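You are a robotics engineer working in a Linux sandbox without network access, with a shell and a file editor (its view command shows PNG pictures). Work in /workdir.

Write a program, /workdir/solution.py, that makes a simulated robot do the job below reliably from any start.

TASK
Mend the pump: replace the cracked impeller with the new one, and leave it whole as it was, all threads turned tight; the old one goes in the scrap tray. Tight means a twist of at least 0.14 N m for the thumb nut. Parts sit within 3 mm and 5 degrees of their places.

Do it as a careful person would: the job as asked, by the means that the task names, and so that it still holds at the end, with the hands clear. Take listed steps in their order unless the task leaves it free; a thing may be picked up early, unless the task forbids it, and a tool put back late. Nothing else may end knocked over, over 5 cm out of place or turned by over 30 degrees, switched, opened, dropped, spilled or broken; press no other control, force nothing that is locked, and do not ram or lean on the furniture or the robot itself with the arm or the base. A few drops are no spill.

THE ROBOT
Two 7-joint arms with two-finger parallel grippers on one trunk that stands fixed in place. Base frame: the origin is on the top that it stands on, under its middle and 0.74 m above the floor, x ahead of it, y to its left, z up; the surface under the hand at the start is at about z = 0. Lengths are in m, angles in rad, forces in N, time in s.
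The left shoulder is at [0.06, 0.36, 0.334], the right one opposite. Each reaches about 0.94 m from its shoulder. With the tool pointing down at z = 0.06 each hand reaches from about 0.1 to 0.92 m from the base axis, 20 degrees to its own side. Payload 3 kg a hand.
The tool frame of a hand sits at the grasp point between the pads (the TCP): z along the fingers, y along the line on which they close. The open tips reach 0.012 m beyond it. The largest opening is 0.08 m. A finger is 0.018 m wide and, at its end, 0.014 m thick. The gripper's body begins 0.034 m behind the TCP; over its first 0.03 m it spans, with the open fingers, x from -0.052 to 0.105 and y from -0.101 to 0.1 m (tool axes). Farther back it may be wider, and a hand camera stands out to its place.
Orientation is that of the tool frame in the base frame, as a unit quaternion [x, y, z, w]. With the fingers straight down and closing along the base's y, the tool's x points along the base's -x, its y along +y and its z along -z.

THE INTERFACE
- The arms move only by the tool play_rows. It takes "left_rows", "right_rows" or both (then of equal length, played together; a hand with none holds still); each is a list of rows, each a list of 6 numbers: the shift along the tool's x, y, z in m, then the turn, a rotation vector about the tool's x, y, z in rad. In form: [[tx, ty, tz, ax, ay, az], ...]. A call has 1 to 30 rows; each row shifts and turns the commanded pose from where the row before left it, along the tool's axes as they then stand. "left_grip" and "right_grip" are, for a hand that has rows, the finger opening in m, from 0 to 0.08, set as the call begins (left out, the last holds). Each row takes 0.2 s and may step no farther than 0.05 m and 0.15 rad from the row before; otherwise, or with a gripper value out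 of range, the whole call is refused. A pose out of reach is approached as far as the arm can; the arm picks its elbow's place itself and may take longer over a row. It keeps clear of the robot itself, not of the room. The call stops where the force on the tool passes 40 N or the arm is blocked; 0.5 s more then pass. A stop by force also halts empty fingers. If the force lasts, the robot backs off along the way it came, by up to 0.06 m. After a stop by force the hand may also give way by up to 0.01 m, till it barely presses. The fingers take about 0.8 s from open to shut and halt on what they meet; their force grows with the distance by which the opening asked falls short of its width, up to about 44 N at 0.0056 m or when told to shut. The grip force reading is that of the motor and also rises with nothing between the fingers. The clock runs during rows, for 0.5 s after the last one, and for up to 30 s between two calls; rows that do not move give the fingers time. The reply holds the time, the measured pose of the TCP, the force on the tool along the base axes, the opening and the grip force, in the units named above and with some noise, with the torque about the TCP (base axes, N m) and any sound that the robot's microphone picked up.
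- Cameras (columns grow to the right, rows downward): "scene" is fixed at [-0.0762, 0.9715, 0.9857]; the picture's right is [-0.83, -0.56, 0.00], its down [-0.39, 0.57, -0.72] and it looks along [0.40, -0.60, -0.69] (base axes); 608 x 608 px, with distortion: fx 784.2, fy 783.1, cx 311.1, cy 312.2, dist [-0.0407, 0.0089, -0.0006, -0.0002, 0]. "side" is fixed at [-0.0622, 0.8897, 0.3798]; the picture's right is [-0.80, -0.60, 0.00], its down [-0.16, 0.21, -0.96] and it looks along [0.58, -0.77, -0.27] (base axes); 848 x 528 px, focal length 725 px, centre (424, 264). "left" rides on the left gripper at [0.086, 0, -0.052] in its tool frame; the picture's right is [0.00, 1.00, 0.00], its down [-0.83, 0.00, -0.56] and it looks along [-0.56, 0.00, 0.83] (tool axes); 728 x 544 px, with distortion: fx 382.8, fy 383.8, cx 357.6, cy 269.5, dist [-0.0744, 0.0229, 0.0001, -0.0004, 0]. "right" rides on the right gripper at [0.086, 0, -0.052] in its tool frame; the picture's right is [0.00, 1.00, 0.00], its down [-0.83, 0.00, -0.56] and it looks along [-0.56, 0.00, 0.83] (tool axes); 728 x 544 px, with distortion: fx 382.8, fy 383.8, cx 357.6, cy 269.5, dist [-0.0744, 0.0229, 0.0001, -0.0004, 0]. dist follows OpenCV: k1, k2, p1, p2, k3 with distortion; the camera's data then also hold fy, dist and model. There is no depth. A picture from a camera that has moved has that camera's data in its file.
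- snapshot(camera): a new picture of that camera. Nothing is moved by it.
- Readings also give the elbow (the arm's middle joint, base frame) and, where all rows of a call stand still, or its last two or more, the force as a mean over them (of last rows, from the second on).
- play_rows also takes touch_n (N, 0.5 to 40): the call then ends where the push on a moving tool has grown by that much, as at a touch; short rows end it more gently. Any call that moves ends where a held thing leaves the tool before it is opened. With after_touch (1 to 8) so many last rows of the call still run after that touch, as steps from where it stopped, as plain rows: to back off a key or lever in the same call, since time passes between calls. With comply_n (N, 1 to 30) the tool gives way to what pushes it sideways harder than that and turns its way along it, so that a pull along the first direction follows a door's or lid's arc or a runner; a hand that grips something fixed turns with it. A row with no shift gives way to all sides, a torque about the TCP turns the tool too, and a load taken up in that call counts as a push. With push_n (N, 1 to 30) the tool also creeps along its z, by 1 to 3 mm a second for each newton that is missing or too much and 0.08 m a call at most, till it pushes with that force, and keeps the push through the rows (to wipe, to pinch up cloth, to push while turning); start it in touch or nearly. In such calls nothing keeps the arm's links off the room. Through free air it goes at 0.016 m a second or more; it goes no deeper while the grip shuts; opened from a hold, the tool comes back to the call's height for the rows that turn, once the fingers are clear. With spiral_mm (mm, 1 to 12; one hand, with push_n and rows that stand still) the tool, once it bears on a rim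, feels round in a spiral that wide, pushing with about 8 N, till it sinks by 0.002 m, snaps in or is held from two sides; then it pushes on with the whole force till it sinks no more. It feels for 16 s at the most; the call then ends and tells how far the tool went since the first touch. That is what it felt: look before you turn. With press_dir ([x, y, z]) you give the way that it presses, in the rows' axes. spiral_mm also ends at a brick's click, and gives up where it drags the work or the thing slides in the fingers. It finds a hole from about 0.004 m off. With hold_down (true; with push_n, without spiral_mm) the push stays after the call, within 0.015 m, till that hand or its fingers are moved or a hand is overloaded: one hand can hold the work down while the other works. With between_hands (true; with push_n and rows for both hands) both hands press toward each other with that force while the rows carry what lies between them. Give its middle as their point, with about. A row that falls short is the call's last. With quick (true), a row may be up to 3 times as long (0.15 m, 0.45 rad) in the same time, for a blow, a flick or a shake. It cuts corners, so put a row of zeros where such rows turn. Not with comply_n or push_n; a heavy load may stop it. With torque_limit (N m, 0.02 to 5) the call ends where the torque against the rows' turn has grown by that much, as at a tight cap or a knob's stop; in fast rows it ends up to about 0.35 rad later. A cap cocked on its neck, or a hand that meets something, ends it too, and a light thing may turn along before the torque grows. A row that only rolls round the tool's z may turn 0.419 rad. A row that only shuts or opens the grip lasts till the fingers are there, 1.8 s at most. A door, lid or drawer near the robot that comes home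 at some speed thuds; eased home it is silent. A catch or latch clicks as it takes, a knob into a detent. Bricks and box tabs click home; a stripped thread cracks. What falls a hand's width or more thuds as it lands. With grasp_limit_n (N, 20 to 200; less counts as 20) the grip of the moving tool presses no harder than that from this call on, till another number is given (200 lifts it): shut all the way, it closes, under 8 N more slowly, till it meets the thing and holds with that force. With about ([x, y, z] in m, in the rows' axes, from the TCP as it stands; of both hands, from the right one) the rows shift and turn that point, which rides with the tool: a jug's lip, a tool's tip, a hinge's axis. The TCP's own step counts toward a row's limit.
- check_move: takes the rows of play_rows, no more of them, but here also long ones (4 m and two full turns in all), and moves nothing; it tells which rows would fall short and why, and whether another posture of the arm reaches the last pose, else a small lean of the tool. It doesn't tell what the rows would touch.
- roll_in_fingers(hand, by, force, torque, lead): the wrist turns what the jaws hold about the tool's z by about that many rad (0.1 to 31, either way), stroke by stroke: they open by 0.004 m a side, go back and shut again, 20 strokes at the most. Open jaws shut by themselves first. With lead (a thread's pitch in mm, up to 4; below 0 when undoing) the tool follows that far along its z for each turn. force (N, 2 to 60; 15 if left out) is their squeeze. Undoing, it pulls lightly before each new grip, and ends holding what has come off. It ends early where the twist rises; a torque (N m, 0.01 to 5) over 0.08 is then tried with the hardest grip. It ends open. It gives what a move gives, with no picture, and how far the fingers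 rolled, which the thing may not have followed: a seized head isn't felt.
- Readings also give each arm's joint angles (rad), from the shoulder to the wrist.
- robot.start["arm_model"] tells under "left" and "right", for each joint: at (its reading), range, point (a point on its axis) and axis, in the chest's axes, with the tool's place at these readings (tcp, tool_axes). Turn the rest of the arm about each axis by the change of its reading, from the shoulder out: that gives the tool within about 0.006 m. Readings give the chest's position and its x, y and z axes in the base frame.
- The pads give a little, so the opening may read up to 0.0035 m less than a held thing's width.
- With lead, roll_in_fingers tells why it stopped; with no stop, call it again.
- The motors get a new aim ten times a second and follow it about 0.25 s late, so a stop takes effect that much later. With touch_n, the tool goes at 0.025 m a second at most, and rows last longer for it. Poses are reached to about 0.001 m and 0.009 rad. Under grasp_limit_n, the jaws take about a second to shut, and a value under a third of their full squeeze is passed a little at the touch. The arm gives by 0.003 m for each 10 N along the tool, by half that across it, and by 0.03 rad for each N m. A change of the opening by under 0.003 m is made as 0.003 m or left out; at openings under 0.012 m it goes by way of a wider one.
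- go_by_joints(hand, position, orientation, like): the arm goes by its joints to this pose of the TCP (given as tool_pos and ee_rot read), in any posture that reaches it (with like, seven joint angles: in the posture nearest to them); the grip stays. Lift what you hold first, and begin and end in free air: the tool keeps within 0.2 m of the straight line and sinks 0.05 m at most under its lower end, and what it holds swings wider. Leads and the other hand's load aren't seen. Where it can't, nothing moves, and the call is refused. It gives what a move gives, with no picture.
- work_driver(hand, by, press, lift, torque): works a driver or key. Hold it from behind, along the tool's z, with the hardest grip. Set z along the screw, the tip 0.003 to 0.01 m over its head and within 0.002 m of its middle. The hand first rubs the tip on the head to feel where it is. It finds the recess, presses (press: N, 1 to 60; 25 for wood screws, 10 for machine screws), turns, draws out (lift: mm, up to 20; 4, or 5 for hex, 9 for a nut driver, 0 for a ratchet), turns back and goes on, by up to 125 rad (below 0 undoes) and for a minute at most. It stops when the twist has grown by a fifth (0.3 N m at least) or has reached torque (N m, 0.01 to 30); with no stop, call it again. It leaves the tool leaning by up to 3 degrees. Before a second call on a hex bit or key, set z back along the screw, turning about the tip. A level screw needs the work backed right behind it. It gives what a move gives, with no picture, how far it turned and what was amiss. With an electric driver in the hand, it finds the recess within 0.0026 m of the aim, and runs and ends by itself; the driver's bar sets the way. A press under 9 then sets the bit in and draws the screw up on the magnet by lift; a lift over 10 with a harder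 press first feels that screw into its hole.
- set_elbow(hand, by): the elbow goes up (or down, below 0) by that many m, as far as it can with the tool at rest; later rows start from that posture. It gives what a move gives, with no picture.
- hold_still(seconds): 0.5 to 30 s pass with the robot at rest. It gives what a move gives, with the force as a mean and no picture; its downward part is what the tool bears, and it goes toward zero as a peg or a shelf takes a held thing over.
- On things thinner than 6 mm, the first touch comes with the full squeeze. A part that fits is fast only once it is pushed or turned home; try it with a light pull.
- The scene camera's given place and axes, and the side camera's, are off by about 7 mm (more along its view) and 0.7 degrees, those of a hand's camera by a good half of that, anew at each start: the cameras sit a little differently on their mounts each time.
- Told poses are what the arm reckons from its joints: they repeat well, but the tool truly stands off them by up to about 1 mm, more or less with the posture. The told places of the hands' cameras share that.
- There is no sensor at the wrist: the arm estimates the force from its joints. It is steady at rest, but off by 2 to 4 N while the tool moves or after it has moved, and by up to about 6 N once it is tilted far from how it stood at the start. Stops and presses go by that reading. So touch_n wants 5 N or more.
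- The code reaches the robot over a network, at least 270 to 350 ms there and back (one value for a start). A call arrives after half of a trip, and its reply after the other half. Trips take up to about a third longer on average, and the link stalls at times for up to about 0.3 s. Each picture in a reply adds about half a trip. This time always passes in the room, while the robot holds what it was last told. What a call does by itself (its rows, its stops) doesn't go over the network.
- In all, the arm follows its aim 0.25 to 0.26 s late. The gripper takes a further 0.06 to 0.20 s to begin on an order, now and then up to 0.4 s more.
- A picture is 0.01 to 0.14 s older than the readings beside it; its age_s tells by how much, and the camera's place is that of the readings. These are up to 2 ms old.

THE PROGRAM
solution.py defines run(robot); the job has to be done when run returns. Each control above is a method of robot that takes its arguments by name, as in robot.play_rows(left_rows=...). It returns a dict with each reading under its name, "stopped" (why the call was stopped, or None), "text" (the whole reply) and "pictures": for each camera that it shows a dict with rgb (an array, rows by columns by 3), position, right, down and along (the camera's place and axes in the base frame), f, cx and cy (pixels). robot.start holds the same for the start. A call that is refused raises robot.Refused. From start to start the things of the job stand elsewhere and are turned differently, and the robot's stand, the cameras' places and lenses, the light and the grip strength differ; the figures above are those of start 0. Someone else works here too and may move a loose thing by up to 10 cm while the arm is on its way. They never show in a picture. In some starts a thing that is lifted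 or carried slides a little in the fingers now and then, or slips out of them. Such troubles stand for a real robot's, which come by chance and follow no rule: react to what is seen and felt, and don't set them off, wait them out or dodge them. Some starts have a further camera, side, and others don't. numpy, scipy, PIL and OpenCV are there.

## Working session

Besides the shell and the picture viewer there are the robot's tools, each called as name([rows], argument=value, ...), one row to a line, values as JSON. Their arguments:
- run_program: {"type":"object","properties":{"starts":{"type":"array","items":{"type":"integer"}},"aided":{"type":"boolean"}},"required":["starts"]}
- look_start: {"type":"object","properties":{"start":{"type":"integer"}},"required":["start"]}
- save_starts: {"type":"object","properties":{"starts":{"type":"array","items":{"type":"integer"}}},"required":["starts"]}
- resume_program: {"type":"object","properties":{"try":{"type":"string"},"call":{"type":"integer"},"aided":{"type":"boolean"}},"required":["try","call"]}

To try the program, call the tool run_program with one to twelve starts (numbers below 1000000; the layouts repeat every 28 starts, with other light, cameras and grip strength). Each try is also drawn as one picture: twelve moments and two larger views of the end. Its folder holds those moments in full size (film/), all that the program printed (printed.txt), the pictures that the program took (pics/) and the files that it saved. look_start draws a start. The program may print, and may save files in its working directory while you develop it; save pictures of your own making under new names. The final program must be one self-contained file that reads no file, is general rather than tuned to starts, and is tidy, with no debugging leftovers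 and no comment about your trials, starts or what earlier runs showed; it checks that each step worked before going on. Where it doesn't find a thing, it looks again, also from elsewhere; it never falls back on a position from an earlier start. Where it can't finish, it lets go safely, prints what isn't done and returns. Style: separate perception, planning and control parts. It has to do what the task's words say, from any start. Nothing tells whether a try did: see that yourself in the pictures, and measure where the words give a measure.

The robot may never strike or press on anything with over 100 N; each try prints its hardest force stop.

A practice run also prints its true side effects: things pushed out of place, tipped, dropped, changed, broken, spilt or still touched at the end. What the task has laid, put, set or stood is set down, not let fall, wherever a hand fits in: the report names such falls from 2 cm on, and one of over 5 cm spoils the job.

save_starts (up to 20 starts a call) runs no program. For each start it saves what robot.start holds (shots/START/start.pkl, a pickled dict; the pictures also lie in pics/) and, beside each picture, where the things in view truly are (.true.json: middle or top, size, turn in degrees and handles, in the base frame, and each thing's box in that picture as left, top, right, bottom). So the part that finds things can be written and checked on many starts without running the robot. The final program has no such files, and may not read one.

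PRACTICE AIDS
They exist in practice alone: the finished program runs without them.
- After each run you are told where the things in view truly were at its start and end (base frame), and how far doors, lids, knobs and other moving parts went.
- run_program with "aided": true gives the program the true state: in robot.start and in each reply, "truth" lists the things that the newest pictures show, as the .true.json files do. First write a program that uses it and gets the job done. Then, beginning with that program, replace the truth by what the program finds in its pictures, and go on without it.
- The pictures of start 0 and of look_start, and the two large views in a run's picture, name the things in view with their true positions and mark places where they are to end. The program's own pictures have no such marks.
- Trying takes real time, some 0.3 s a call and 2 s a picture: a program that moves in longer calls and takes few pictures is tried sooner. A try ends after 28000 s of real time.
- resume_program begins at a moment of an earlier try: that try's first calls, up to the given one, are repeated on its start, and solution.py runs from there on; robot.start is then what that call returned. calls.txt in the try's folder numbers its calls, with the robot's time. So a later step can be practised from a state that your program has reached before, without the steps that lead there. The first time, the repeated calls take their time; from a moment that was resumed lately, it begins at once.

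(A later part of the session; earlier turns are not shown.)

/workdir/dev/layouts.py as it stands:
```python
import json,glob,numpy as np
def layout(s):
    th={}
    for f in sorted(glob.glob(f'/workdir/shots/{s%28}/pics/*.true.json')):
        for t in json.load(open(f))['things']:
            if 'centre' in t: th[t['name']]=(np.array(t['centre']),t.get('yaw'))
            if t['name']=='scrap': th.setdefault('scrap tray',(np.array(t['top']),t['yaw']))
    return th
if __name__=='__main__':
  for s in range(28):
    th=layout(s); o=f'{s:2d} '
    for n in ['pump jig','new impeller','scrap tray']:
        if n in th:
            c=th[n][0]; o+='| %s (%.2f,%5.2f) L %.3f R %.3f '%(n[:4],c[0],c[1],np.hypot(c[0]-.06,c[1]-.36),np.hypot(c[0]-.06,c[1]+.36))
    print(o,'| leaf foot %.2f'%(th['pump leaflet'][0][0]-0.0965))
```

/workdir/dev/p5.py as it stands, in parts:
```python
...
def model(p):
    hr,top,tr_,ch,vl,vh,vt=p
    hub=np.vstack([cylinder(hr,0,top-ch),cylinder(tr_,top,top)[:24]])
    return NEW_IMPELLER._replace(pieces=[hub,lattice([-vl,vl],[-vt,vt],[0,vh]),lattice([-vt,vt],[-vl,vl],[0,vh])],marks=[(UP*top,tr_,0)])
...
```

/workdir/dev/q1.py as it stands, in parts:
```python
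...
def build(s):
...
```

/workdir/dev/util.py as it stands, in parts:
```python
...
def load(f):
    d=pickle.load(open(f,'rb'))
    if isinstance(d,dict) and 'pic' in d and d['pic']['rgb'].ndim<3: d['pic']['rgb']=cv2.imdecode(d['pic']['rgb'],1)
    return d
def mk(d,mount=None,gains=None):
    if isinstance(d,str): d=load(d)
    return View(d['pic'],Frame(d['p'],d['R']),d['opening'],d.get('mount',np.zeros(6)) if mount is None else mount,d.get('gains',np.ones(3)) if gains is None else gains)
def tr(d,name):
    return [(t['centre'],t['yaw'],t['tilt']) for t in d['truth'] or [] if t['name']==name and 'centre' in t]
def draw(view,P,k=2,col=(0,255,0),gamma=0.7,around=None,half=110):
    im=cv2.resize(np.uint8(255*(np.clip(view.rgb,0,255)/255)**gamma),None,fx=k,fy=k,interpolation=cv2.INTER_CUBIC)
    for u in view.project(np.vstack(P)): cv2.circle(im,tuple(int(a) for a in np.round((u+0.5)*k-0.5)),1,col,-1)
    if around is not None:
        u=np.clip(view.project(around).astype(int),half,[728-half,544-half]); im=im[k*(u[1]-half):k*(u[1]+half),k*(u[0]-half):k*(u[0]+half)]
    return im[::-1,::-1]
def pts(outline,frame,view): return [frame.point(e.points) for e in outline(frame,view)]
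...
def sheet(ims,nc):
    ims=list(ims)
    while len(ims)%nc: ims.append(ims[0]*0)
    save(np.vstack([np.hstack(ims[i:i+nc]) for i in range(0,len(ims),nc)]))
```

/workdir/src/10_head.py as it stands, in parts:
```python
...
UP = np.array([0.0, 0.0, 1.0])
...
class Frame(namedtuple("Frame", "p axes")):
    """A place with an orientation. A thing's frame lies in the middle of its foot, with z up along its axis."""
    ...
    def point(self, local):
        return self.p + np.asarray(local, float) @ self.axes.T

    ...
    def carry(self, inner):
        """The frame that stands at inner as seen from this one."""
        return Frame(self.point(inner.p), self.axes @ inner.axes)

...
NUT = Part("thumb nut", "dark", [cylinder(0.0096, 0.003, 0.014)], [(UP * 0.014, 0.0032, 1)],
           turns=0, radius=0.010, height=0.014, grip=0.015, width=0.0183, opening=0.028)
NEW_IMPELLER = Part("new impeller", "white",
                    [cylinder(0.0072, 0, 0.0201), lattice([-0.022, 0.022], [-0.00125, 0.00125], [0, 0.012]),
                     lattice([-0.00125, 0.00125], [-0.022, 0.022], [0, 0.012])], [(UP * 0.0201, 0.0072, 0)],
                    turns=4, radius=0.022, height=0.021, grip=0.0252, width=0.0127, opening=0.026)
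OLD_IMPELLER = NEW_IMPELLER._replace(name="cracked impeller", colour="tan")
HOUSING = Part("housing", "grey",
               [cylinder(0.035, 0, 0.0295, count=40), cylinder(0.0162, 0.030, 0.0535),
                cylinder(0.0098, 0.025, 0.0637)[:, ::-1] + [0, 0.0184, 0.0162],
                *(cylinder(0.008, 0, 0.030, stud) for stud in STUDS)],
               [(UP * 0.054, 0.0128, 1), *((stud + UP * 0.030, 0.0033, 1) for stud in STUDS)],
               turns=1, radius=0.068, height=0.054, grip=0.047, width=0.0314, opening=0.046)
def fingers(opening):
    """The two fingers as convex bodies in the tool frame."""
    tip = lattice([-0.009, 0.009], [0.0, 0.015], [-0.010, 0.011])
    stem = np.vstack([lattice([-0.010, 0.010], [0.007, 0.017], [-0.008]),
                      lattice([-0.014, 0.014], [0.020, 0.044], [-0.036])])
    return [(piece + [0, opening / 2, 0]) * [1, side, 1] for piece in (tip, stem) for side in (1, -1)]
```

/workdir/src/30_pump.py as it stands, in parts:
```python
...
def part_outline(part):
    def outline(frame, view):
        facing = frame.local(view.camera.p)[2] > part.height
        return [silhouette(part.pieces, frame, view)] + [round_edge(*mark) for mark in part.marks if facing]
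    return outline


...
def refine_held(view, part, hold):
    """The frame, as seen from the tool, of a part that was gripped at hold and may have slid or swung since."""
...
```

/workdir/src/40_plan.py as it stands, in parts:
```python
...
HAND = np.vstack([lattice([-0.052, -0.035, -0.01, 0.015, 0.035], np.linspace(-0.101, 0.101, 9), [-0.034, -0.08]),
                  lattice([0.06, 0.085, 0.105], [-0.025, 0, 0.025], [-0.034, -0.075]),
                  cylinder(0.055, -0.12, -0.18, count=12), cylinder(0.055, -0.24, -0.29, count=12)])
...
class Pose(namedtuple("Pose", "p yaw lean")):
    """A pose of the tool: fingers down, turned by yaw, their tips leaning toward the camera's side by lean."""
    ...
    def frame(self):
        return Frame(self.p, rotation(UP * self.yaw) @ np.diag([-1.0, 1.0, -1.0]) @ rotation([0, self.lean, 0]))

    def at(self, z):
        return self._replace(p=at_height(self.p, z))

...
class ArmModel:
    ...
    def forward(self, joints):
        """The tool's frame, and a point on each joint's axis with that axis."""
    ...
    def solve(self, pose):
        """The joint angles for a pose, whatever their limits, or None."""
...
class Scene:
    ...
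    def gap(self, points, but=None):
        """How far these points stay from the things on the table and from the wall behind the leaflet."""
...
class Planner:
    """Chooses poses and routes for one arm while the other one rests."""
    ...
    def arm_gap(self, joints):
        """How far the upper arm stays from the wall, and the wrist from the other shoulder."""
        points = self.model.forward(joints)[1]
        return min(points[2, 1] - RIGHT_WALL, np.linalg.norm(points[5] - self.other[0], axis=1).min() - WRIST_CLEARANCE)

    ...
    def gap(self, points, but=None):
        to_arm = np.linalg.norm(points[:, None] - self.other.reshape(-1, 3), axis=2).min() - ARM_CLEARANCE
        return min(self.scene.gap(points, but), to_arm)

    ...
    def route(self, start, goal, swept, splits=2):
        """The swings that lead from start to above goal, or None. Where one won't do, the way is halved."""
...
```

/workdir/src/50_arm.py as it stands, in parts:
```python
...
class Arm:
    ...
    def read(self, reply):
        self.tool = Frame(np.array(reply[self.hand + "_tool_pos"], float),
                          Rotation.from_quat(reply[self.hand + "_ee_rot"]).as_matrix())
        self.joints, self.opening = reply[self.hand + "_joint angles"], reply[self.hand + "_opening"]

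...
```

```bash
cd /workdir && cat > /tmp/a.py <<'E'
exec(open('/workdir/dev/q1.py').read().split("if __name__")[0])
sc,PL=build(14); P=PL['left']
L=pickle.load(open('runs/025_start42/log.pkl','rb')); print(L[-1]['r']['left_joint angles'])
start=Pose(np.array([.34,-.0061,.1329]),-2.08,.7)
sw=np.vstack([HAND,*fingers(.05)])
for z in (.06,.13,.19,.25,.3,.4):
    q=P.model.solve(start.at(z)); print(z,q, None if q is None else (P.gap(start.at(z).frame.point(sw)),P.arm_gap(q)))
print(P.route(start,P.model.rest,sw))
print(P.model.limits)
E
python /tmp/a.py; python dev/lg.py 025_start32 256 312 'new impeller' | cut -c1-260
```

```text
[1.091, 0.304, 0.021, 2.239, -0.637, 1.133, -0.538]
0.06 [ 1.0967  0.4762  0.      2.2066 -0.683   1.0152 -0.4487] (np.float64(0.01466789967623798), np.float64(0.14055527243695498))
0.13 [ 1.1098  0.3115  0.      2.2379 -0.6299  1.125  -0.5355] (np.float64(0.0515624574952957), np.float64(0.13025081824099222))
0.19 [ 1.1214  0.1878  0.      2.2339 -0.5928  1.2336 -0.6086] (np.float64(0.07778877675473142), np.float64(0.1324033221642193))
0.25 [ 1.1327  0.0839  0.      2.2025 -0.5654  1.3511 -0.6781] (np.float64(0.12778877675473144), np.float64(0.14467028229759704))
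0.3 [ 1.142   0.0163  0.      2.1536 -0.5503  1.4541 -0.7348] (np.float64(0.15516292448161367), np.float64(0.16154595713559122))
0.4 [ 1.1602 -0.0684  0.      2.0018 -0.5406  1.6649 -0.8435] (np.float64(0.11731807433566303), np.float64(0.2106202801563603))
None
[[-2.8623  2.8623]
 [-1.7279  1.7279]
 [-2.8623  2.8623]
 [ 0.1047  3.0369]
 [-2.8623  2.8623]
 [-0.576   3.1241]
 [-3.6477  2.0769]]
256 look bring>pick_up T[0.292, 0.382, 0.015] -115 0
257 l pick_up [0.2947 0.3829 0.0702] e[-0.3  0.4 -0.4] y0.10 l0.35 F[-1.6 -0.7  1.1] Mz0.00 op0.0260 T[0.292, 0.382, 0.015] -115 0
258 l lower [0.2944 0.3824 0.0303] e[-0.6 -0.1 -0.3] y0.10 l0.35 F[-1.6  0.8  0.1] Mz0.07 op0.0260 T[0.292, 0.382, 0.015] -115 0
259 l grip [0.2944 0.3824 0.0303] e[-0.6 -0.1 -0.3] y0.10 l0.35 F[-1.4  0.6 -0.2] Mz0.05 op0.0127 T[0.295, 0.383, 0.015] -132 1
260 l rise [0.2943 0.3827 0.0609] e[-0.7  0.2  0.3] y0.10 l0.35 F[-3.9 -0.7 -0.1] Mz-0.05 op0.0127 T[0.295, 0.383, 0.045] -132 1
261 l travel [0.294  0.3824 0.1351] e[-1.  -0.1 -0.5] y0.10 l0.35 F[-1.4 -0.1 -1.6] Mz-0.03 op0.0127 T[0.295, 0.383, 0.12] -132 1
262 l J [0.2179 0.0574 0.1359] e[ 0.1 -0.1  0.3] y-1.09 l0.35 F[-4.  -2.2 -0.1] Mz-0.10 op0.0127 T[0.218, 0.057, 0.121] 160 1
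263 look bring>hover T[0.218, 0.057, 0.12] 160 1
264 l feel_in [0.2179 0.0573 0.1355] e[ 0.1 -0.1 -0.1] y-1.09 l0.35 F[-4.2 -2.4 -0.1] Mz-0.06 op0.0127 T[0.218, 0.057, 0.12] 160 1
265 l lower [0.2178 0.0577 0.0963] e[ 0.   0.3 -1. ] y-1.09 l0.35 F[-0.6 -2.6 -0.4] Mz0.05 op0.0127 T[0.218, 0.057, 0.081] 160 1
266 l lower [0.2178 0.0575 0.0936] e[0.  0.1 0. ] y-1.09 l0.35 F[-1.2 -1.4  3.4] Mz0.08 op0.0127 STOP T[0.218, 0.057, 0.078] 160 1
267 l feel_in [0.2176 0.058  0.0875] e[0. 0. 0.] y-1.09 l0.35 F[-3.4 -0.2  1.1] Mz-0.07 op0.0127 STOP stopped in row 2 (left hand): it sank and bears again, or is held from two sides; the comm the left tool went since the first touch: [-0.0002, 0.0004, -0.0058
268 l lower [0.2176 0.0581 0.0872] e[0.  0.1 0. ] y-1.09 l0.34 F[-3.8  0.3  1.1] Mz-0.10 op0.0127 STOP T[0.218, 0.058, 0.072] 161 7
269 l lower [0.2177 0.058  0.087 ] e[0.1 0.  0. ] y-1.09 l0.34 F[-4.4 -0.4  1.8] Mz-0.05 op0.0127 STOP T[0.218, 0.058, 0.072] 161 7
270 l recover [0.2176 0.0587 0.1323] e[0.  0.7 0.3] y-1.09 l0.34 F[-1.4 -2.4 -0.8] Mz-0.20 op0.0127 T[0.218, 0.059, 0.117] 161 6
271 l travel [0.2172 0.0589 0.1417] e[-0.4  0.9  0.4] y-1.09 l0.34 F[-2.3 -1.9 -0.7] Mz-0.11 op0.0127 T[0.218, 0.059, 0.126] 161 6
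272 l J [ 0.2837 -0.0519  0.1413] e[-0.  -0.6  0. ] y-1.85 l0.35 F[-2.9 -2.6  1.7] Mz0.00 op0.0124 T[0.284, -0.052, 0.125] 120 6
273 l lower [ 0.2838 -0.0513  0.0659] e[ 0.1  0.  -0.4] y-1.85 l0.35 F[-1.8 -1.6  0.9] Mz0.08 op0.0124 T[0.284, -0.051, 0.049] 120 6
274 look park>set_down T[0.284, -0.051, 0.05] 120 6
275 l lower [ 0.2838 -0.0521  0.028 ] e[ 0.1 -0.8  0. ] y-1.85 l0.35 F[-3.  -1.8  1.1] Mz0.17 op0.0124 STOP T[0.284, -0.052, 0.011] 120 6
276 l grip [ 0.2836 -0.0511  0.0277] e[-0.1  0.2 -0.3] y-1.85 l0.35 F[-2.5 -2.3  0.4] Mz0.12 op0.0254 T[0.284, -0.05, 0.011] 119 0
277 l rise [ 0.2834 -0.0515  0.0622] e[-0.3 -0.2 -0.8] y-1.85 l0.35 F[-1.4 -2.9 -1.6] Mz-0.01 op0.0254 T[0.284, -0.05, 0.011] 119 0
278 look park>set_down T[0.284, -0.05, 0.011] 119 0
279 l grip [ 0.2833 -0.0516  0.062 ] e[-0.4 -0.3 -1. ] y-1.85 l0.35 F[-1.5 -2.9 -1.5] Mz-0.01 op0.0254 T[0.284, -0.05, 0.011] 119 0
280 l travel [ 0.2833 -0.0517  0.0779] e[-0.4 -0.4 -0.1] y-1.85 l0.35 F[ 0.  -1.3  0.1] Mz0.12 op0.0254 T[0.284, -0.05, 0.011] 119 0
281 l J [ 0.2829 -0.0495  0.0781] e[-0.1  0.1  0.1] y-4.21 l0.00 F[-1.5  0.2  0.7] Mz-0.02 op0.0254 T[0.284, -0.05, 0.011] 119 0
282 l lower [ 0.2831 -0.05    0.0648] e[ 0.1 -0.4 -0.4] y-4.21 l0.00 F[-1.9 -1.  -0.5] Mz0.11 op0.0254 T[0.284, -0.05, 0.011] 119 0
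283 look bring>pick_up T[0.284, -0.05, 0.011] 119 0
284 l pick_up [ 0.2829 -0.0487  0.0649] e[-0.3  0.1 -0.3] y-4.21 l0.00 F[-2.1 -0.4 -0.4] Mz0.14 op0.0254 T[0.284, -0.05, 0.011] 119 0
285 l lower [ 0.2832 -0.0491  0.0251] e[-0.  -0.3 -0.1] y-4.21 l0.00 F[-2.4 -0.4 -0.7] Mz0.06 op0.0254 T[0.284, -0.05, 0.011] 119 0
286 l grip [ 0.2832 -0.0491  0.0253] e[-0.  -0.3  0.1] y-4.21 l0.00 F[-2.4 -0.4 -0.6] Mz0.08 op0.0127 T[0.284, -0.05, 0.011] 119 0
287 l rise [ 0.2835 -0.049   0.0555] e[ 0.3 -0.2  0.3] y-4.21 l0.00 F[ 0.1 -0.9  0.2] Mz-0.05 op0.0127 T[0.284, -0.05, 0.041] 119 0
288 l travel [ 0.2827 -0.0485  0.13  ] e[-0.5  0.3 -0.2] y-4.21 l0.00 F[-0.6 -1.3 -1.9] Mz-0.04 op0.0127 T[0.284, -0.049, 0.115] 119 0
289 l J [0.2167 0.0604 0.1356] e[-0.   0.5  0.4] y-1.09 l-0.00 F[-1.9  0.6 -0.7] Mz0.13 op0.0124 T[0.217, 0.061, 0.117] -62 0
290 look bring>hover T[0.217, 0.061, 0.117] -62 0
291 l recover [0.2164 0.06   0.1594] e[-0.3  0.1 -0.6] y-1.09 l-0.00 F[-0.8 -0.9  0.8] Mz-0.03 op0.0124 T[0.216, 0.061, 0.141] -62 0
292 l J [ 0.2849 -0.0496  0.1301] e[ 0.4 -0.3 -0.3] y-4.21 l-0.00 F[-0.6 -1.1 -0.1] Mz0.20 op0.0124 T[0.286, -0.05, 0.111] 119 0
293 l lower [ 0.2847 -0.0491  0.0957] e[0. 0. 0.] y-4.21 l-0.00 F[-2.   0.8  0. ] Mz0.06 op0.0000 STOP stopped in row 5 (left hand): the held thing left the tool; the commanded pose is now the  T[0.286, -0.05, 0.012] 119 0
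294 l grip [ 0.2847 -0.0492  0.0956] e[ 0.  -0.1 -0.1] y-4.21 l-0.00 F[-2.   1.  -0.1] Mz0.05 op0.0121 T[0.286, -0.05, 0.011] 119 0
295 l rise [ 0.2842 -0.0493  0.1306] e[-0.5 -0.2 -0.1] y-4.21 l-0.00 F[ 0.1  0.3 -0.3] Mz-0.02 op0.0121 T[0.286, -0.05, 0.011] 119 0
296 l travel [ 0.2847 -0.0488  0.1607] e[0.  0.3 0. ] y-4.21 l-0.00 F[-2.2 -0.4 -1.9] Mz-0.08 op0.0121 T[0.286, -0.05, 0.011] 119 0
297 l J [0.4714 0.2757 0.2751] e[ 0.   0.3 -0.2] y-1.55 l-0.00 F[-0.5 -0.6 -0.6] Mz-0.05 op0.0121 T[0.286, -0.05, 0.011] 119 0
298 l J [0.2193 0.69   0.4205] e[-0.7  0.   0.5] y1.12 l0.00 F[-1.3 -1.5  0.1] Mz0.05 op0.0121 T[0.286, -0.05, 0.011] 119 0
299 r J [ 0.3161 -0.0045  0.227 ] e[-0.6 -0.2 -0.3] y0.95 l0.45 F[1.5 0.4 1.7] Mz0.33 op0.0462 T[0.286, -0.05, 0.011] 119 0
300 r lower [ 0.3167 -0.0042  0.1521] e[ 0.   0.1 -0.2] y0.95 l0.45 F[-1.6 -0.2  3.2] Mz0.31 op0.0462 T[0.286, -0.05, 0.011] 119 0
301 look locate>views_around T[0.286, -0.05, 0.011] 119 0
302 r travel [ 0.3165 -0.0049  0.2278] e[-0.2 -0.6  0.5] y0.95 l0.45 F[-1.  -0.6  0.3] Mz0.33 op0.0462 T[0.286, -0.05, 0.011] 119 0
303 r J [ 0.4499 -0.3501  0.6601] e[-0.1 -0.1  0.1] y0.03 l0.00 F[-0.3 -0.5  0.7] Mz0.13 op0.0462 T[0.286, -0.05, 0.011] 119 0
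304 l grip [0.2198 0.6899 0.4205] e[-0.2 -0.1  0.5] y1.12 l0.00 F[-0.5 -1.3 -0.6] Mz0.10 op0.0260 T[0.286, -0.05, 0.011] 119 0
305 l J [0.4712 0.2746 0.2578] e[-0.1 -0.1  0.2] y-1.54 l0.00 F[-2.  -0.1 -1.2] Mz0.04 op0.0260 T[0.286, -0.05, 0.011] 119 0
306 l J [ 0.2861 -0.05    0.2   ] e[-0.3  0.1 -0.2] y-4.21 l0.00 F[-1.1 -0.5  0.1] Mz0.10 op0.0260 T[0.286, -0.05, 0.011] 119 0
307 l lower [ 0.2868 -0.0503  0.0658] e[ 0.4 -0.2  0.6] y-4.21 l0.00 F[-2.  -1.3  0.3] Mz0.20 op0.0260 T[0.286, -0.05, 0.011] 119 0
308 look bring>pick_up T[0.286, -0.05, 0.011] 119 0
309 l pick_up [ 0.2849 -0.0484  0.0657] e[-0.   0.6  0.5] y-4.21 l0.00 F[-1.4 -0.9  0.9] Mz0.11 op0.0260 T[0.286, -0.05, 0.011] 119 0
310 l lower [ 0.2848 -0.0491  0.0252] e[-0.1 -0.1  0. ] y-4.21 l0.00 F[-1.7 -1.7  0.1] Mz0.14 op0.0260 T[0.286, -0.05, 0.011] 119 0
311 l grip [ 0.2848 -0.049   0.0254] e[-0.1 -0.   0.2] y-4.21 l0.00 F[-1.5 -1.6  0.1] Mz0.14 op0.0127 T[0.286, -0.05, 0.011] 119 1
312 l rise [ 0.2849 -0.0489  0.0556] e[-0.   0.1  0.4] y-4.21 l0.00 F[-0.3 -0.6 -0.4] Mz-0.06 op0.0127 T[0.286, -0.05, 0.041] 119 1
```

```bash
cd /workdir && python dev/lg.py 025_start29 436 444 'thumb nut' | cut -c1-190;  python dev/lg.py 025_start29 455 507 'thumb nut' | cut -c1-170 | awk 'NR<16 || NR>38'
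```

```text
436 r feel_in [ 0.2649 -0.0959  0.1135] e[ 0.1  0.3 -0.5] y2.47 l0.00 F[1.3 0.9 0.2] Mz0.05 op0.0184 T[0.265, -0.096, 0.103] -176 0
437 r lower [ 0.2647 -0.096   0.1112] e[-0.1  0.2  0.2] y2.47 l0.00 F[-0.5  1.   0.1] Mz0.01 op0.0184 T[0.265, -0.096, 0.1] -176 0
438 r lower [ 0.2644 -0.0969  0.1079] e[-0.4 -0.7  0. ] y2.47 l0.00 F[0.3 1.1 0.3] Mz0.00 op0.0184 STOP T[0.265, -0.097, 0.097] -176 0
439 r feel_in [ 0.2598 -0.0998  0.1079] e[0. 0. 0.] y2.47 l0.00 F[-10.1  10.3   1.4] Mz0.03 op0.0184 the right tool went since the first touch: [-0.0046, -0.0029, 0.0] T[0.26, -0.1, 0.097] -
440 r feel_in [ 0.2615 -0.1026  0.1121] e[ 1.7 -2.8 -1.9] y2.46 l0.00 F[ 0.3  2.4 -1.5] Mz-0.04 op0.0184 T[0.262, -0.103, 0.101] -176 1
441 r feel_in [ 0.2663 -0.0987  0.1128] e[ 1.5 -2.5 -1.2] y2.47 l0.00 F[-0.3  0.9 -2.7] Mz0.05 op0.0184 T[0.267, -0.099, 0.102] -176 1
442 r lower [ 0.2665 -0.0986  0.111 ] e[ 1.7 -2.4  0. ] y2.47 l0.00 F[ 0.5  0.5 -1.9] Mz0.04 op0.0184 STOP T[0.267, -0.099, 0.1] -176 1
443 r recover [ 0.2669 -0.0987  0.1565] e[ 2.1 -2.5  0.5] y2.47 l0.00 F[-0.8  1.9  0.1] Mz-0.01 op0.0184 T[0.268, -0.099, 0.145] -176 1
444 r J [0.3255 0.0657 0.0998] e[-0.4 -0.1 -0.1] y4.15 l-0.00 F[ 1.   1.2 -0.8] Mz0.14 op0.0184 T[0.326, 0.066, 0.089] -80 0
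455 r lower [0.3244 0.0664 0.0152] e[-0.4 -0.1  0.2] y4.16 l0.00 F[ 0.3  1.8 -0.4] Mz0.14 op0.0284 T[0.326, 0.065, 0.007] -79 0
456 r grip [0.3244 0.0664 0.0153] e[-0.4 -0.1  0.3] y4.16 l0.00 F[ 0.4  1.8 -0.3] Mz0.13 op0.0185 T[0.325, 0.066, 0.007] -80 0
457 r rise [0.3242 0.0663 0.0448] e[-0.6 -0.2 -0.2] y4.16 l0.00 F[-0.4  0.7 -0.3] Mz-0.06 op0.0185 T[0.325, 0.066, 0.037] -80 0
458 r travel [0.3248 0.0661 0.1207] e[-0.  -0.4  0.7] y4.16 l0.00 F[ 1.   2.2 -3.1] Mz0.06 op0.0185 T[0.325, 0.066, 0.113] -80 0
459 r J [ 0.2647 -0.0958  0.1353] e[-0.1  0.4  0.3] y1.62 l0.00 F[2.3 3.7 0.4] Mz0.02 op0.0185 T[0.265, -0.096, 0.127] 135 0
460 look bring>hover T[0.299, -0.031, 0.091] 38 0 T[0.219, -0.034, 0.091] -134 0 T[0.265, -0.096, 0.127] 135 0
461 r start_nut [ 0.2598 -0.0997  0.135 ] e[-0.2  0.3  0. ] y1.59 l0.00 F[ 0.9 -0.1  0.5] Mz0.16 op0.0185 T[0.26, -0.1, 0.127] 133 0
462 r stroke [ 0.2598 -0.0996  0.1348] e[-0.2  0.4 -0.2] y2.44 l0.00 F[ 0.3  1.3 -1.7] Mz0.10 op0.0185 T[0.26, -0.1, 0.127] -179 0
463 r feel_in [ 0.2598 -0.0997  0.1347] e[-0.2  0.3 -0.3] y2.44 l0.00 F[ 1.1  1.3 -1.8] Mz0.10 op0.0185 T[0.26, -0.1, 0.127] -178 0
464 r lower [ 0.2603 -0.0995  0.1105] e[ 0.3  0.5 -0.5] y2.44 l0.00 F[ 1.4  2.2 -0.5] Mz0.14 op0.0185 T[0.26, -0.1, 0.102] -178 0
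465 r lower [ 0.2604 -0.0997  0.1076] e[0.4 0.3 0. ] y2.44 l0.00 F[ 1.5  0.6 -1.2] Mz-0.02 op0.0185 STOP T[0.261, -0.1, 0.099] -178 0
466 r feel_in [ 0.2607 -0.1015  0.1047] e[0. 0. 0.] y2.44 l0.00 F[ 1.3 -1.1  1.2] Mz0.02 op0.0185 STOP stopped in row 2 (right hand): it sank and bears again, or is held 
467 r stroke [ 0.2615 -0.1014  0.1044] e[0.8 0.1 1. ] y0.73 l-0.00 F[ 2.9 -0.9  2.8] Mz0.08 op0.0185 T[0.261, -0.102, 0.097] 84 0
468 r rise [ 0.2614 -0.1015  0.1044] e[ 0.7  0.  -3. ] y0.73 l-0.00 F[ 5.7  2.  -9.7] Mz0.11 op0.0185 T[0.261, -0.102, 0.097] 84 0
469 r holds_fast [ 0.2614 -0.1015  0.1044] e[0.7 0.  1. ] y0.73 l-0.00 F[ 2.8 -1.2  2.7] Mz0.09 op0.0185 T[0.261, -0.102, 0.097] 84 0
493 r stroke [ 0.2608 -0.1019  0.1004] e[-0.6 -0.4 -1.3] y0.74 l0.00 F[-2.7 -0.4 -0.3] Mz0.10 op0.0182 T[0.261, -0.102, 0.093] -10 0
494 r stroke [ 0.2613 -0.1004  0.1011] e[-0.1  1.1 -0.3] y2.44 l0.00 F[0.5 0.8 1.5] Mz0.10 op0.0281 T[0.261, -0.102, 0.093] -10 0
495 r stroke [ 0.2613 -0.1014  0.1002] e[-0.1  0.1 -1.2] y0.74 l0.00 F[ 1.4 -1.9 -0.3] Mz-0.03 op0.0185 T[0.261, -0.102, 0.093] -108 0
496 r stroke [ 0.261  -0.1006  0.101 ] e[-0.4  0.9 -0.2] y2.44 l0.00 F[0.8 1.5 0.3] Mz0.02 op0.0286 T[0.261, -0.102, 0.093] -108 0
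497 r stroke [ 0.2609 -0.102   0.1   ] e[-0.5 -0.5 -1.2] y0.74 l0.00 F[ 1.1 -1.   1.4] Mz-0.01 op0.0182 T[0.261, -0.102, 0.093] 155 0
498 r stroke [ 0.261  -0.1002  0.1002] e[-0.4  1.3 -0.7] y2.44 l0.00 F[-0.5  0.2 -2.1] Mz0.07 op0.0281 T[0.261, -0.102, 0.093] 155 0
499 r stroke [ 0.2609 -0.1017  0.0998] e[-0.5 -0.2 -1.1] y0.74 l0.00 F[ 4.5 -3.2 -1.3] Mz0.09 op0.0184 T[0.261, -0.102, 0.093] 58 0
500 r stroke [ 0.2612 -0.1008  0.1002] e[-0.2  0.7 -0.4] y2.44 l0.00 F[-0.6  1.6 -2. ] Mz0.08 op0.0284 T[0.261, -0.102, 0.093] 57 0
501 r stroke [ 0.2599 -0.1021  0.0999] e[0. 0. 0.] y0.74 l0.00 F[-2.3  1.7  1.3] Mz0.06 op0.0185 STOP stopped in row 1 (right hand): the force on the tool passed its limi
502 r grip [ 0.2599 -0.1021  0.0998] e[ 0.   0.  -0.1] y2.44 l0.00 F[ 0.7  2.2 -0.3] Mz0.13 op0.0304 stops so far: 1, the hardest at 40 N T[0.26, -0.103, 0.093] 58 0
503 r rise [ 0.2596 -0.1024  0.1354] e[-0.3 -0.3  0.5] y2.44 l0.00 F[ 1.2  2.9 -3.6] Mz0.01 op0.0304 stops so far: 1, the hardest at 40 N T[0.26, -0.103, 0.093] 58 0
504 r J [ 0.4504 -0.3506  0.6603] e[ 0.3 -0.5  0.3] y0.03 l0.00 F[2.4 3.4 2.7] Mz-0.03 op0.0304 stops so far: 1, the hardest at 40 N T[0.26, -0.103, 0.093] 58 0
505 l grip [0.2201 0.6899 0.42  ] e[-0.  0.  0.] y1.12 l0.00 F[-0.7  0.3 -0.4] Mz-0.21 op0.0283 stops so far: 1, the hardest at 40 N T[0.219, -0.035, 0.091] -134 0
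506 l J [0.4554 0.2173 0.2777] e[0.3 0.  0.2] y-0.22 l0.00 F[0.1 2.  0. ] Mz-0.20 op0.0283 stops so far: 1, the hardest at 40 N T[0.299, -0.033, 0.091] 37 0
507 l J [ 0.2597 -0.1007  0.1349] e[-0.3 -0.7 -0.1] y-1.55 l0.00 F[-0.7  0.   0.6] Mz-0.17 op0.0283 stops so far: 1, the hardest at 40 N T[0.26, -0.103, 0.093] 58 0
```

```bash
cd /workdir && python dev/lg.py 025_start46 367 388 'thumb nut' | sed 's/stopped in row . (left hand)://' | cut -c1-230; grep -n "40 N" runs/025_start46/calls.txt | head; python - <<'E'
import pickle
for e in pickle.load(open('/workdir/runs/025_start46/log.pkl','rb')):
    if e['r'].get('stopped') and '40 N' in e['r']['stopped']: print(e['n'],e['stack'],e['r']['stopped'])
E
```

```text
367 l travel [0.2467 0.0314 0.1201] e[-0.6  0.5  0.1] y-2.63 l0.00 F[-0.9 -0.9  0. ] Mz-0.23 op0.0182 T[0.247, 0.031, 0.113] -106 0
368 l J [ 0.1379 -0.0605  0.1348] e[-0.5  0.2 -0.2] y-0.90 l0.00 F[ 1.1 -1.6  0.6] Mz0.01 op0.0182 T[0.138, -0.06, 0.125] -9 0
369 look bring>hover T[0.213, -0.089, 0.091] 13 0 T[0.139, -0.061, 0.125] -8 0 T[0.195, 0.05, 0.007] -52 0
370 l start_nut [ 0.1396 -0.0607  0.1344] e[ 0.5 -0.1 -0.6] y-0.91 l0.00 F[ 0.8 -0.8 -0.5] Mz-0.12 op0.0182 T[0.139, -0.061, 0.125] -8 0
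371 l stroke [ 0.1397 -0.0606  0.1343] e[ 0.6  0.  -0.7] y-0.06 l0.00 F[ 0.2 -0.7  0.2] Mz-0.23 op0.0182 T[0.14, -0.061, 0.125] 40 0
372 l feel_in [ 0.1394 -0.0605  0.1343] e[ 0.3  0.1 -0.7] y-0.06 l0.00 F[ 0.4 -0.7 -0.1] Mz-0.21 op0.0182 T[0.139, -0.061, 0.125] 40 0
373 l lower [ 0.1389 -0.0608  0.1109] e[-0.2 -0.2 -0.1] y-0.06 l0.00 F[-0.6  0.4  0.3] Mz0.09 op0.0182 T[0.139, -0.061, 0.101] 40 0
374 l lower [ 0.1391 -0.0606  0.1092] e[-0.  0.  0.] y-0.06 l0.00 F[-1.3  0.4  1.3] Mz0.17 op0.0182 STOP T[0.139, -0.061, 0.099] 40 0
375 l feel_in [ 0.1388 -0.0596  0.1081] e[0. 0. 0.] y-0.06 l0.00 F[-0.7 -0.7 -1.2] Mz0.20 op0.0182 STOP  the force on the tool passed its limit at 40 N (the readings stops so far: 1, the hardest at 40 N T[0.139, -0.059, 0.098] 40 
376 l feel_in [ 0.1387 -0.0592  0.1144] e[-0.1  0.4  0.4] y-0.06 l0.00 F[-0.1  0.1 -1.1] Mz-0.12 op0.0182 stops so far: 1, the hardest at 40 N T[0.139, -0.059, 0.105] 40 1
377 l feel_in [ 0.1391 -0.0605  0.114 ] e[-0.   0.1  0. ] y-0.06 l0.00 F[-0.8 -0.3 -0.6] Mz-0.04 op0.0182 stops so far: 1, the hardest at 40 N T[0.139, -0.06, 0.104] 40 0
378 l lower [ 0.1393 -0.0605  0.1113] e[0.2 0.1 0.3] y-0.06 l0.00 F[-0.2 -1.  -0.9] Mz0.09 op0.0182 stops so far: 1, the hardest at 40 N T[0.139, -0.061, 0.102] 40 0
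379 l lower [ 0.1389 -0.0597  0.1069] e[-0.2  0.9  0. ] y-0.06 l0.00 F[-0.5 -1.1 -0.7] Mz-0.09 op0.0182 STOP stops so far: 1, the hardest at 40 N T[0.139, -0.06, 0.097] 40 0
380 l feel_in [ 0.1389 -0.0597  0.1069] e[0. 0. 0.] y-0.06 l0.00 F[-0.3 -1.1  0.5] Mz0.15 op0.0182 STOP  it sank and bears again, or is held from two sides; the comm the left tool went since the first touch: [0.0, 0.0, 0.0]|stops 
381 l feel_in [ 0.1391 -0.0598  0.1139] e[ 0.2 -0.1 -0.1] y-0.05 l-0.00 F[ 0.1 -1.  -2. ] Mz-0.16 op0.0182 stops so far: 1, the hardest at 40 N T[0.139, -0.06, 0.104] 40 0
382 l feel_in [ 0.1386 -0.0612  0.1137] e[-0.5 -0.6 -0.3] y-0.06 l0.00 F[ 1.  -0.5 -1.7] Mz-0.01 op0.0182 stops so far: 1, the hardest at 40 N T[0.139, -0.061, 0.104] 40 0
383 l lower [ 0.1387 -0.0612  0.1112] e[-0.4 -0.6  0.2] y-0.06 l0.00 F[ 1.1 -0.7 -0.5] Mz0.12 op0.0182 stops so far: 1, the hardest at 40 N T[0.139, -0.061, 0.101] 40 0
384 l lower [ 0.1385 -0.0603  0.1069] e[-0.6  0.3  0. ] y-0.06 l0.00 F[-0.1 -1.4  0.2] Mz0.19 op0.0182 STOP stops so far: 1, the hardest at 40 N T[0.138, -0.06, 0.097] 40 0
385 l feel_in [ 0.1386 -0.0603  0.1069] e[0. 0. 0.] y-0.06 l0.00 F[-0.9 -0.9  0.3] Mz0.15 op0.0182 STOP  it sank and bears again, or is held from two sides; the comm the left tool went since the first touch: [0.0, 0.0, 0.0]|stops 
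386 l feel_in [ 0.1388 -0.0604  0.1139] e[ 0.2 -0.1 -0.1] y-0.06 l-0.00 F[ 0.1 -1.8 -1.7] Mz-0.09 op0.0182 stops so far: 1, the hardest at 40 N T[0.139, -0.06, 0.104] 39 0
387 l recover [ 0.1384 -0.0598  0.1594] e[-0.2  0.5  0.4] y-0.06 l-0.00 F[ 1.4 -0.2 -1.5] Mz-0.46 op0.0182 stops so far: 1, the hardest at 40 N T[0.138, -0.06, 0.15] 40 0
388 l J [0.2446 0.0303 0.0995] e[ 0.3  0.5 -0.4] y-2.63 l-0.00 F[-1.7 -0.7  1.1] Mz-0.16 op0.0182 stops so far: 1, the hardest at 40 N T[0.245, 0.03, 0.089] -108 0
375 ['_run_module_as_main', '_run_code', 'fit_nut', 'start_nut', 'feel_in'] stopped in row 2 (left hand): the force on the tool passed its limit at 40 N (the readings are from after the stop); the commanded pose is now the measured one
```

```bash
cd /workdir && cat > dev/s2.py <<'E'
exec(open('/workdir/dev/util.py').read())
PARTS={p.name:p for p in (NUT,HOUSING,NEW_IMPELLER,OLD_IMPELLER)}
def one(f):
    d=pickle.load(open(f,'rb'))
    if not d['item'] or not d['truth']: return []
    d=load(f); v=mk(d); part=PARTS[d['item']]; hold=Frame(*d['hold'])
    T=tr(d,'pump housing' if part is HOUSING else part.name)
    if not T: return []
    t=min(T,key=lambda t:np.linalg.norm(t[0]-d['p']))
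    if np.linalg.norm(t[0]-d['p'])>.05: return []
    h,s=refine_held(v,part,hold); g=v.tool.carry(h); g0=v.tool.carry(hold)
    tz=t[0][2]-part.height/2
    return [(f[14:],d['stack'][-1],part.name,s,(g.p[2]-tz)*1e3,(g0.p[2]-tz)*1e3,np.degrees(g.tilt),t[2])]
if __name__=='__main__':
    from multiprocessing import Pool
    with Pool() as p: R=sum(p.map(one,sorted(glob.glob('/workdir/runs/02[35]*/v*.pkl')),4),[])
    for k in sorted({(r[2],r[1]) for r in R}):
        x=np.array([r[3:] for r in R if (r[2],r[1])==k])
        print(k,len(x),'sup',np.percentile(x[:,0],[0,5,50,100]).round(2),'err',np.percentile(x[:,1],[0,5,50,95,100]).round(1),'err0',np.percentile(x[:,2],[0,5,50,95,100]).round(1))
    for r in R:
        if abs(r[4])>1.3 or abs(r[5])>1.5 or r[3]<.45: print(r[:3],np.round(r[3:],2))
E
time OMP_NUM_THREADS=1 python dev/s2.py
```

```text
('cracked impeller', 'set_down') 23 sup [0.41 0.45 0.6  0.74] err [-0.8 -0.6  0.3  1.8  1.8] err0 [-0.9 -0.7  0.   0.4  0.4]
('housing', 'hover') 18 sup [0.48 0.5  0.72 0.9 ] err [-0.8 -0.6  0.2  0.7  1. ] err0 [-0.6 -0.5 -0.1  0.4  0.5]
('housing', 'set_down') 22 sup [0.37 0.39 0.67 0.89] err [-1.9 -0.3  0.   0.6  1.2] err0 [-0.5 -0.5 -0.   0.2  0.5]
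('new impeller', 'hover') 22 sup [0.28 0.42 0.54 0.83] err [-1.8 -1.5  0.1  1.9  2.2] err0 [-0.9 -0.6 -0.   0.8  3.8]
('new impeller', 'set_down') 5 sup [0.22 0.25 0.64 0.88] err [-2.4 -2.1 -0.4  1.5  1.9] err0 [-0.6 -0.5 -0.2  0.3  0.3]
('thumb nut', 'hover') 57 sup [0.3  0.37 0.62 0.89] err [-6.5 -1.1 -0.   0.9  1.4] err0 [-0.6 -0.4 -0.   1.1  2.9]
('thumb nut', 'set_down') 70 sup [0.35 0.36 0.59 0.91] err [-1.6 -1.  -0.   1.2  3. ] err0 [-0.3 -0.2  0.6  1.3  3.2]
('023_start11/v0146.pkl', 'set_down', 'thumb nut') [0.83 0.68 1.5  0.17 0.  ]
('023_start11/v0294.pkl', 'hover', 'new impeller') [0.56 1.5  0.6  0.22 0.  ]
('023_start12/v0144.pkl', 'set_down', 'thumb nut') [0.37 0.6  0.3  0.14 0.  ]
('023_start13/v0081.pkl', 'set_down', 'thumb nut') [ 0.4  -1.31  0.    0.12  0.  ]
('023_start13/v0208.pkl', 'set_down', 'thumb nut') [0.49 1.35 0.2  0.1  0.  ]
('023_start13/v0225.pkl', 'set_down', 'housing') [0.39 0.65 0.1  0.3  0.  ]
('023_start13/v0242.pkl', 'set_down', 'cracked impeller') [ 0.6   1.79 -0.7   0.2   0.  ]
('023_start13/v0436.pkl', 'hover', 'thumb nut') [ 0.46 -1.77 -0.3   0.15  0.  ]
('023_start14/v0241.pkl', 'set_down', 'cracked impeller') [0.41 1.5  0.4  0.39 0.  ]
('023_start19/v0081.pkl', 'set_down', 'thumb nut') [ 0.41 -0.44  1.    0.14  0.  ]
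('023_start19/v0145.pkl', 'set_down', 'thumb nut') [0.35 0.58 0.3  0.11 0.  ]
('023_start19/v0209.pkl', 'set_down', 'thumb nut') [0.76 1.37 1.3  0.39 0.  ]
('023_start19/v0226.pkl', 'set_down', 'housing') [0.37 1.17 0.2  0.41 0.  ]
('023_start19/v0300.pkl', 'hover', 'thumb nut') [0.62 0.06 1.7  0.34 0.  ]
('023_start4/v0082.pkl', 'set_down', 'thumb nut') [ 0.68 -1.59  0.    0.22  0.  ]
('023_start6/v0207.pkl', 'set_down', 'thumb nut') [0.4  0.43 0.8  0.02 0.  ]
('023_start8/v0082.pkl', 'set_down', 'thumb nut') [0.35 0.07 0.8  0.12 0.  ]
('023_start8/v0243.pkl', 'set_down', 'cracked impeller') [ 0.64  1.82 -0.2   0.13  0.  ]
('023_start8/v0300.pkl', 'hover', 'thumb nut') [0.44 0.55 0.3  0.36 0.  ]
('025_start29/v0428.pkl', 'hover', 'thumb nut') [ 0.65 -0.02  2.9   0.21  1.  ]
('025_start29/v0446.pkl', 'set_down', 'thumb nut') [ 0.35 -0.59  3.2   0.11  0.  ]
('025_start30/v0144.pkl', 'set_down', 'thumb nut') [0.8  1.3  0.5  0.49 0.  ]
('025_start30/v0309.pkl', 'hover', 'thumb nut') [ 0.47 -6.5  -0.1   0.13  0.  ]
('025_start32/v0263.pkl', 'hover', 'new impeller') [0.28 2.22 0.09 0.28 1.  ]
('025_start32/v0274.pkl', 'set_down', 'new impeller') [0.22 1.86 0.1  0.16 6.  ]
('025_start32/v0290.pkl', 'hover', 'new impeller') [ 0.55 -1.33  3.8   0.02  0.  ]
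('025_start32/v0421.pkl', 'hover', 'thumb nut') [ 0.31 -0.05 -0.2   0.24  0.  ]
('025_start42/v0261.pkl', 'set_down', 'new impeller') [ 0.64 -2.35  0.3   0.56  0.  ]
('025_start43/v0209.pkl', 'set_down', 'thumb nut') [ 0.42 -0.49  0.2   0.37  0.  ]
('025_start43/v0268.pkl', 'set_down', 'new impeller') [ 0.34  0.08 -0.2   0.31  0.  ]
('025_start43/v0453.pkl', 'hover', 'thumb nut') [0.33 0.27 0.3  0.31 0.  ]
('025_start44/v0081.pkl', 'set_down', 'thumb nut') [ 0.35 -0.61  0.7   0.15  0.  ]
('025_start44/v0313.pkl', 'hover', 'thumb nut') [ 0.4  -0.29  0.1   0.25  0.  ]
('025_start44/v0440.pkl', 'hover', 'thumb nut') [0.43 0.13 0.6  0.2  0.  ]
('025_start46/v0082.pkl', 'set_down', 'thumb nut') [ 0.47 -1.55  0.    0.26  0.  ]
('025_start46/v0146.pkl', 'set_down', 'thumb nut') [ 0.45 -0.86  0.9   0.21  1.  ]
('025_start46/v0267.pkl', 'hover', 'new impeller') [ 0.53 -1.79 -0.6   0.32  1.  ]
('025_start46/v0305.pkl', 'hover', 'thumb nut') [ 0.38 -0.29 -0.4   0.12  0.  ]
('025_start46/v0369.pkl', 'hover', 'thumb nut') [0.57 0.81 1.9  0.39 0.  ]
('025_start46/v0390.pkl', 'set_down', 'thumb nut') [ 0.52 -0.18  1.8   0.11  0.  ]
('025_start48/v0081.pkl', 'set_down', 'thumb nut') [ 0.41 -0.19  0.4   0.16  0.  ]
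('025_start48/v0145.pkl', 'set_down', 'thumb nut') [0.44 3.   1.   0.1  0.  ]
('025_start48/v0261.pkl', 'hover', 'new impeller') [ 0.44  0.63 -0.3   0.24  0.  ]
('025_start49/v0441.pkl', 'hover', 'thumb nut') [ 0.38  0.04 -0.3   0.11  0.  ]
('025_start50/v0224.pkl', 'set_down', 'housing') [ 0.39 -1.89 -0.1   0.59  0.  ]
('025_start50/v0260.pkl', 'hover', 'new impeller') [ 0.42  1.95 -0.1   0.12  1.  ]
('025_start50/v0303.pkl', 'hover', 'thumb nut') [ 0.77  1.4  -0.2   0.28  0.  ]
('025_start50/v0379.pkl', 'hover', 'thumb nut') [ 0.44 -1.12  0.4   0.31  0.  ]
('025_start54/v0298.pkl', 'hover', 'new impeller') [ 0.42 -1.55 -0.4   0.44  4.  ]
('025_start54/v0402.pkl', 'hover', 'thumb nut') [ 0.3  -0.73 -0.2   0.3   0.  ]
real	0m40.014s
user	1m15.374s
sys	0m2.596s
```

```bash
cd /workdir && cat > /tmp/a.py <<'E'
exec(open('/workdir/dev/q1.py').read().split("if __name__")[0])
sc,PL=build(14); P=PL['left']
start=Pose(np.array([.34,-.0061,.1329]),-2.08,.7)
sw=np.vstack([HAND,*fingers(.05)])
_s=Planner.swing
def swing(self,a,b,s):
    r=_s(self,a,b,s); print(a,b,bool(r))
    if not r:
        for h in (.2,.3,.43):
            e=[p.at(max(p.p[2],h)) for p in (a,b)]; ends=[self.model.solve(p) for p in e]; line=np.linspace(e[0].p,e[1].p,25); G=[]
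            for j in np.linspace(*ends,25):
                t=self.model.forward(j)[0]; bd=t.point(s); G.append([self.gap(bd),self.arm_gap(j),0.18 - np.linalg.norm(line - t.p, axis=1).min(), t.p[2] - line[:, 2].min() + 0.045])
            print('   ',h,np.min(G,0),ends)
    return r
Planner.swing=swing
P.route(start,P.model.rest,sw)
E
python /tmp/a.py
```

```text
Pose(p=array([ 0.34  , -0.0061,  0.1329]), yaw=-2.08, lean=0.7) Pose(p=array([0.2202, 0.6902, 0.42  ]), yaw=np.float64(1.1193432352423422), lean=0.0) False
    0.2 [-0.0018  0.1338 -0.0294  0.045 ] [array([ 1.1233,  0.1691,  0.    ,  2.2305, -0.5875,  1.2527, -0.6205]), array([-1.1194, -0.6111,  0.    ,  2.4274,  0.0001,  1.3256,  0.0001])]
    0.3 [ 0.0084  0.1615 -0.0185  0.045 ] [array([ 1.142 ,  0.0163,  0.    ,  2.1536, -0.5503,  1.4541, -0.7348]), array([-1.1194, -0.6111,  0.    ,  2.4274,  0.0001,  1.3256,  0.0001])]
    0.43 [ 0.0125  0.2284 -0.0143  0.0431] [array([ 1.1657, -0.08  ,  0.    ,  1.9417, -0.5429,  1.7289, -0.8762]), array([-1.1194, -0.6118,  0.    ,  2.4024,  0.0001,  1.3512,  0.0001])]
Pose(p=array([ 0.34  , -0.0061,  0.1329]), yaw=-2.08, lean=0.7) Pose(p=array([0.4788, 0.3257, 0.2764]), yaw=np.float64(-0.4803283823788289), lean=0.35) False
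    0.2 [-0.0078  0.1338  0.1423  0.045 ] [array([ 1.1233,  0.1691,  0.    ,  2.2305, -0.5875,  1.2527, -0.6205]), array([ 0.1325, -0.1215,  0.    ,  2.3179, -0.1223,  1.278 , -0.2926])]
    0.3 [-0.0078  0.1615  0.1444  0.0417] [array([ 1.142 ,  0.0163,  0.    ,  2.1536, -0.5503,  1.4541, -0.7348]), array([ 0.1339, -0.1494,  0.    ,  2.2844, -0.1198,  1.3392, -0.2991])]
    0.43 [-0.0078  0.2284  0.1432  0.0409] [array([ 1.1657, -0.08  ,  0.    ,  1.9417, -0.5429,  1.7289, -0.8762]), array([ 0.141 , -0.2237,  0.    ,  2.0255, -0.1149,  1.6709, -0.3316])]
Pose(p=array([ 0.34  , -0.0061,  0.1329]), yaw=-2.08, lean=0.7) Pose(p=array([0.4245, 0.1511, 0.2047]), yaw=np.float64(-1.2801641911894146), lean=0.5249999999999999) True
Pose(p=array([0.4245, 0.1511, 0.2379]), yaw=np.float64(-1.2801641911894146), lean=0.5249999999999999) Pose(p=array([0.4788, 0.3257, 0.2764]), yaw=np.float64(-0.4803283823788289), lean=0.35) False
    0.2 [-0.0078  0.3481  0.1703  0.045 ] [array([ 0.6494, -0.0059,  0.    ,  2.306 , -0.3124,  1.2925, -0.4749]), array([ 0.1325, -0.1215,  0.    ,  2.3179, -0.1223,  1.278 , -0.2926])]
    0.3 [-0.0078  0.3618  0.1708  0.0441] [array([ 0.6576, -0.0898,  0.    ,  2.2335, -0.299 ,  1.4437, -0.5166]), array([ 0.1339, -0.1494,  0.    ,  2.2844, -0.1198,  1.3392, -0.2991])]
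    0.43 [-0.0078  0.4104  0.1706  0.0439] [array([ 0.6738, -0.1697,  0.    ,  1.9876, -0.2949,  1.7598, -0.5973]), array([ 0.141 , -0.2237,  0.    ,  2.0255, -0.1149,  1.6709, -0.3316])]
```

```bash
cd /workdir && cat > /tmp/a.py <<'E'
exec(open('/workdir/dev/util.py').read())
PARTS={p.name:p for p in (NUT,HOUSING,NEW_IMPELLER,OLD_IMPELLER)}
ims=[]
for f in '025_start30/v0309 025_start48/v0145 023_start13/v0436 025_start50/v0303 025_start50/v0260 025_start46/v0267 025_start54/v0298 023_start11/v0294'.split():
    d=load('runs/'+f+'.pkl'); v=mk(d); part=PARTS[d['item']]; h,s=refine_held(v,part,Frame(*d['hold'])); g=v.tool.carry(h)
    ims.append(draw(v,pts(part_outline(part),g,v),k=3 if part is NUT else 2,around=g.p+UP*.008,half=60 if part is NUT else 90,gamma=.6))
sheet(ims,4)
E
python /tmp/a.py; python dev/lg.py 025_start54 272 279 'new impeller' | sed 's/stopped in row . (.* hand)://' | cut -c1-300
```

```text
272 look bring>hover T[0.174, 0.085, 0.119] -124 2
273 l feel_in [0.1748 0.08   0.135 ] e[-0.2  0.1 -0.6] y-1.18 l0.34 F[0.9 0.3 0.5] Mz0.14 op0.0123 T[0.174, 0.084, 0.119] -124 2
274 l lower [0.1751 0.0794 0.0977] e[ 0.1 -0.5  0. ] y-1.18 l0.34 F[-1.6  0.7  2. ] Mz0.18 op0.0120 T[0.174, 0.083, 0.082] -124 2
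275 l lower [0.1755 0.0794 0.093 ] e[ 0.5 -0.5  0. ] y-1.18 l0.34 F[-0.3 -0.2  1.1] Mz0.03 op0.0120 STOP T[0.174, 0.083, 0.077] -124 2
276 l feel_in [0.1759 0.0789 0.0877] e[0. 0. 0.] y-1.18 l0.34 F[0.1 0.5 1.4] Mz0.15 op0.0120 STOP  it sank and bears again, or is held from two sides; the comm the left tool went since the first touch: [0.0004, -0.0002, -0.0054] T[0.175, 0.083, 0.071] -125 5
277 l lower [0.176  0.079  0.0872] e[0.1 0.1 0. ] y-1.18 l0.34 F[-2.6  2.   1.5] Mz0.09 op0.0120 STOP T[0.175, 0.083, 0.071] -125 5
278 l lower [0.1761 0.0795 0.086 ] e[0.2 0.6 0. ] y-1.18 l0.34 F[-0.7  1.1  1.3] Mz0.18 op0.0123 STOP T[0.175, 0.084, 0.07] -125 3
279 l recover [0.1759 0.0798 0.1313] e[0.  0.9 0.3] y-1.18 l0.34 F[-0.1  1.8 -1.7] Mz0.05 op0.0123 T[0.175, 0.084, 0.115] -125 3
```

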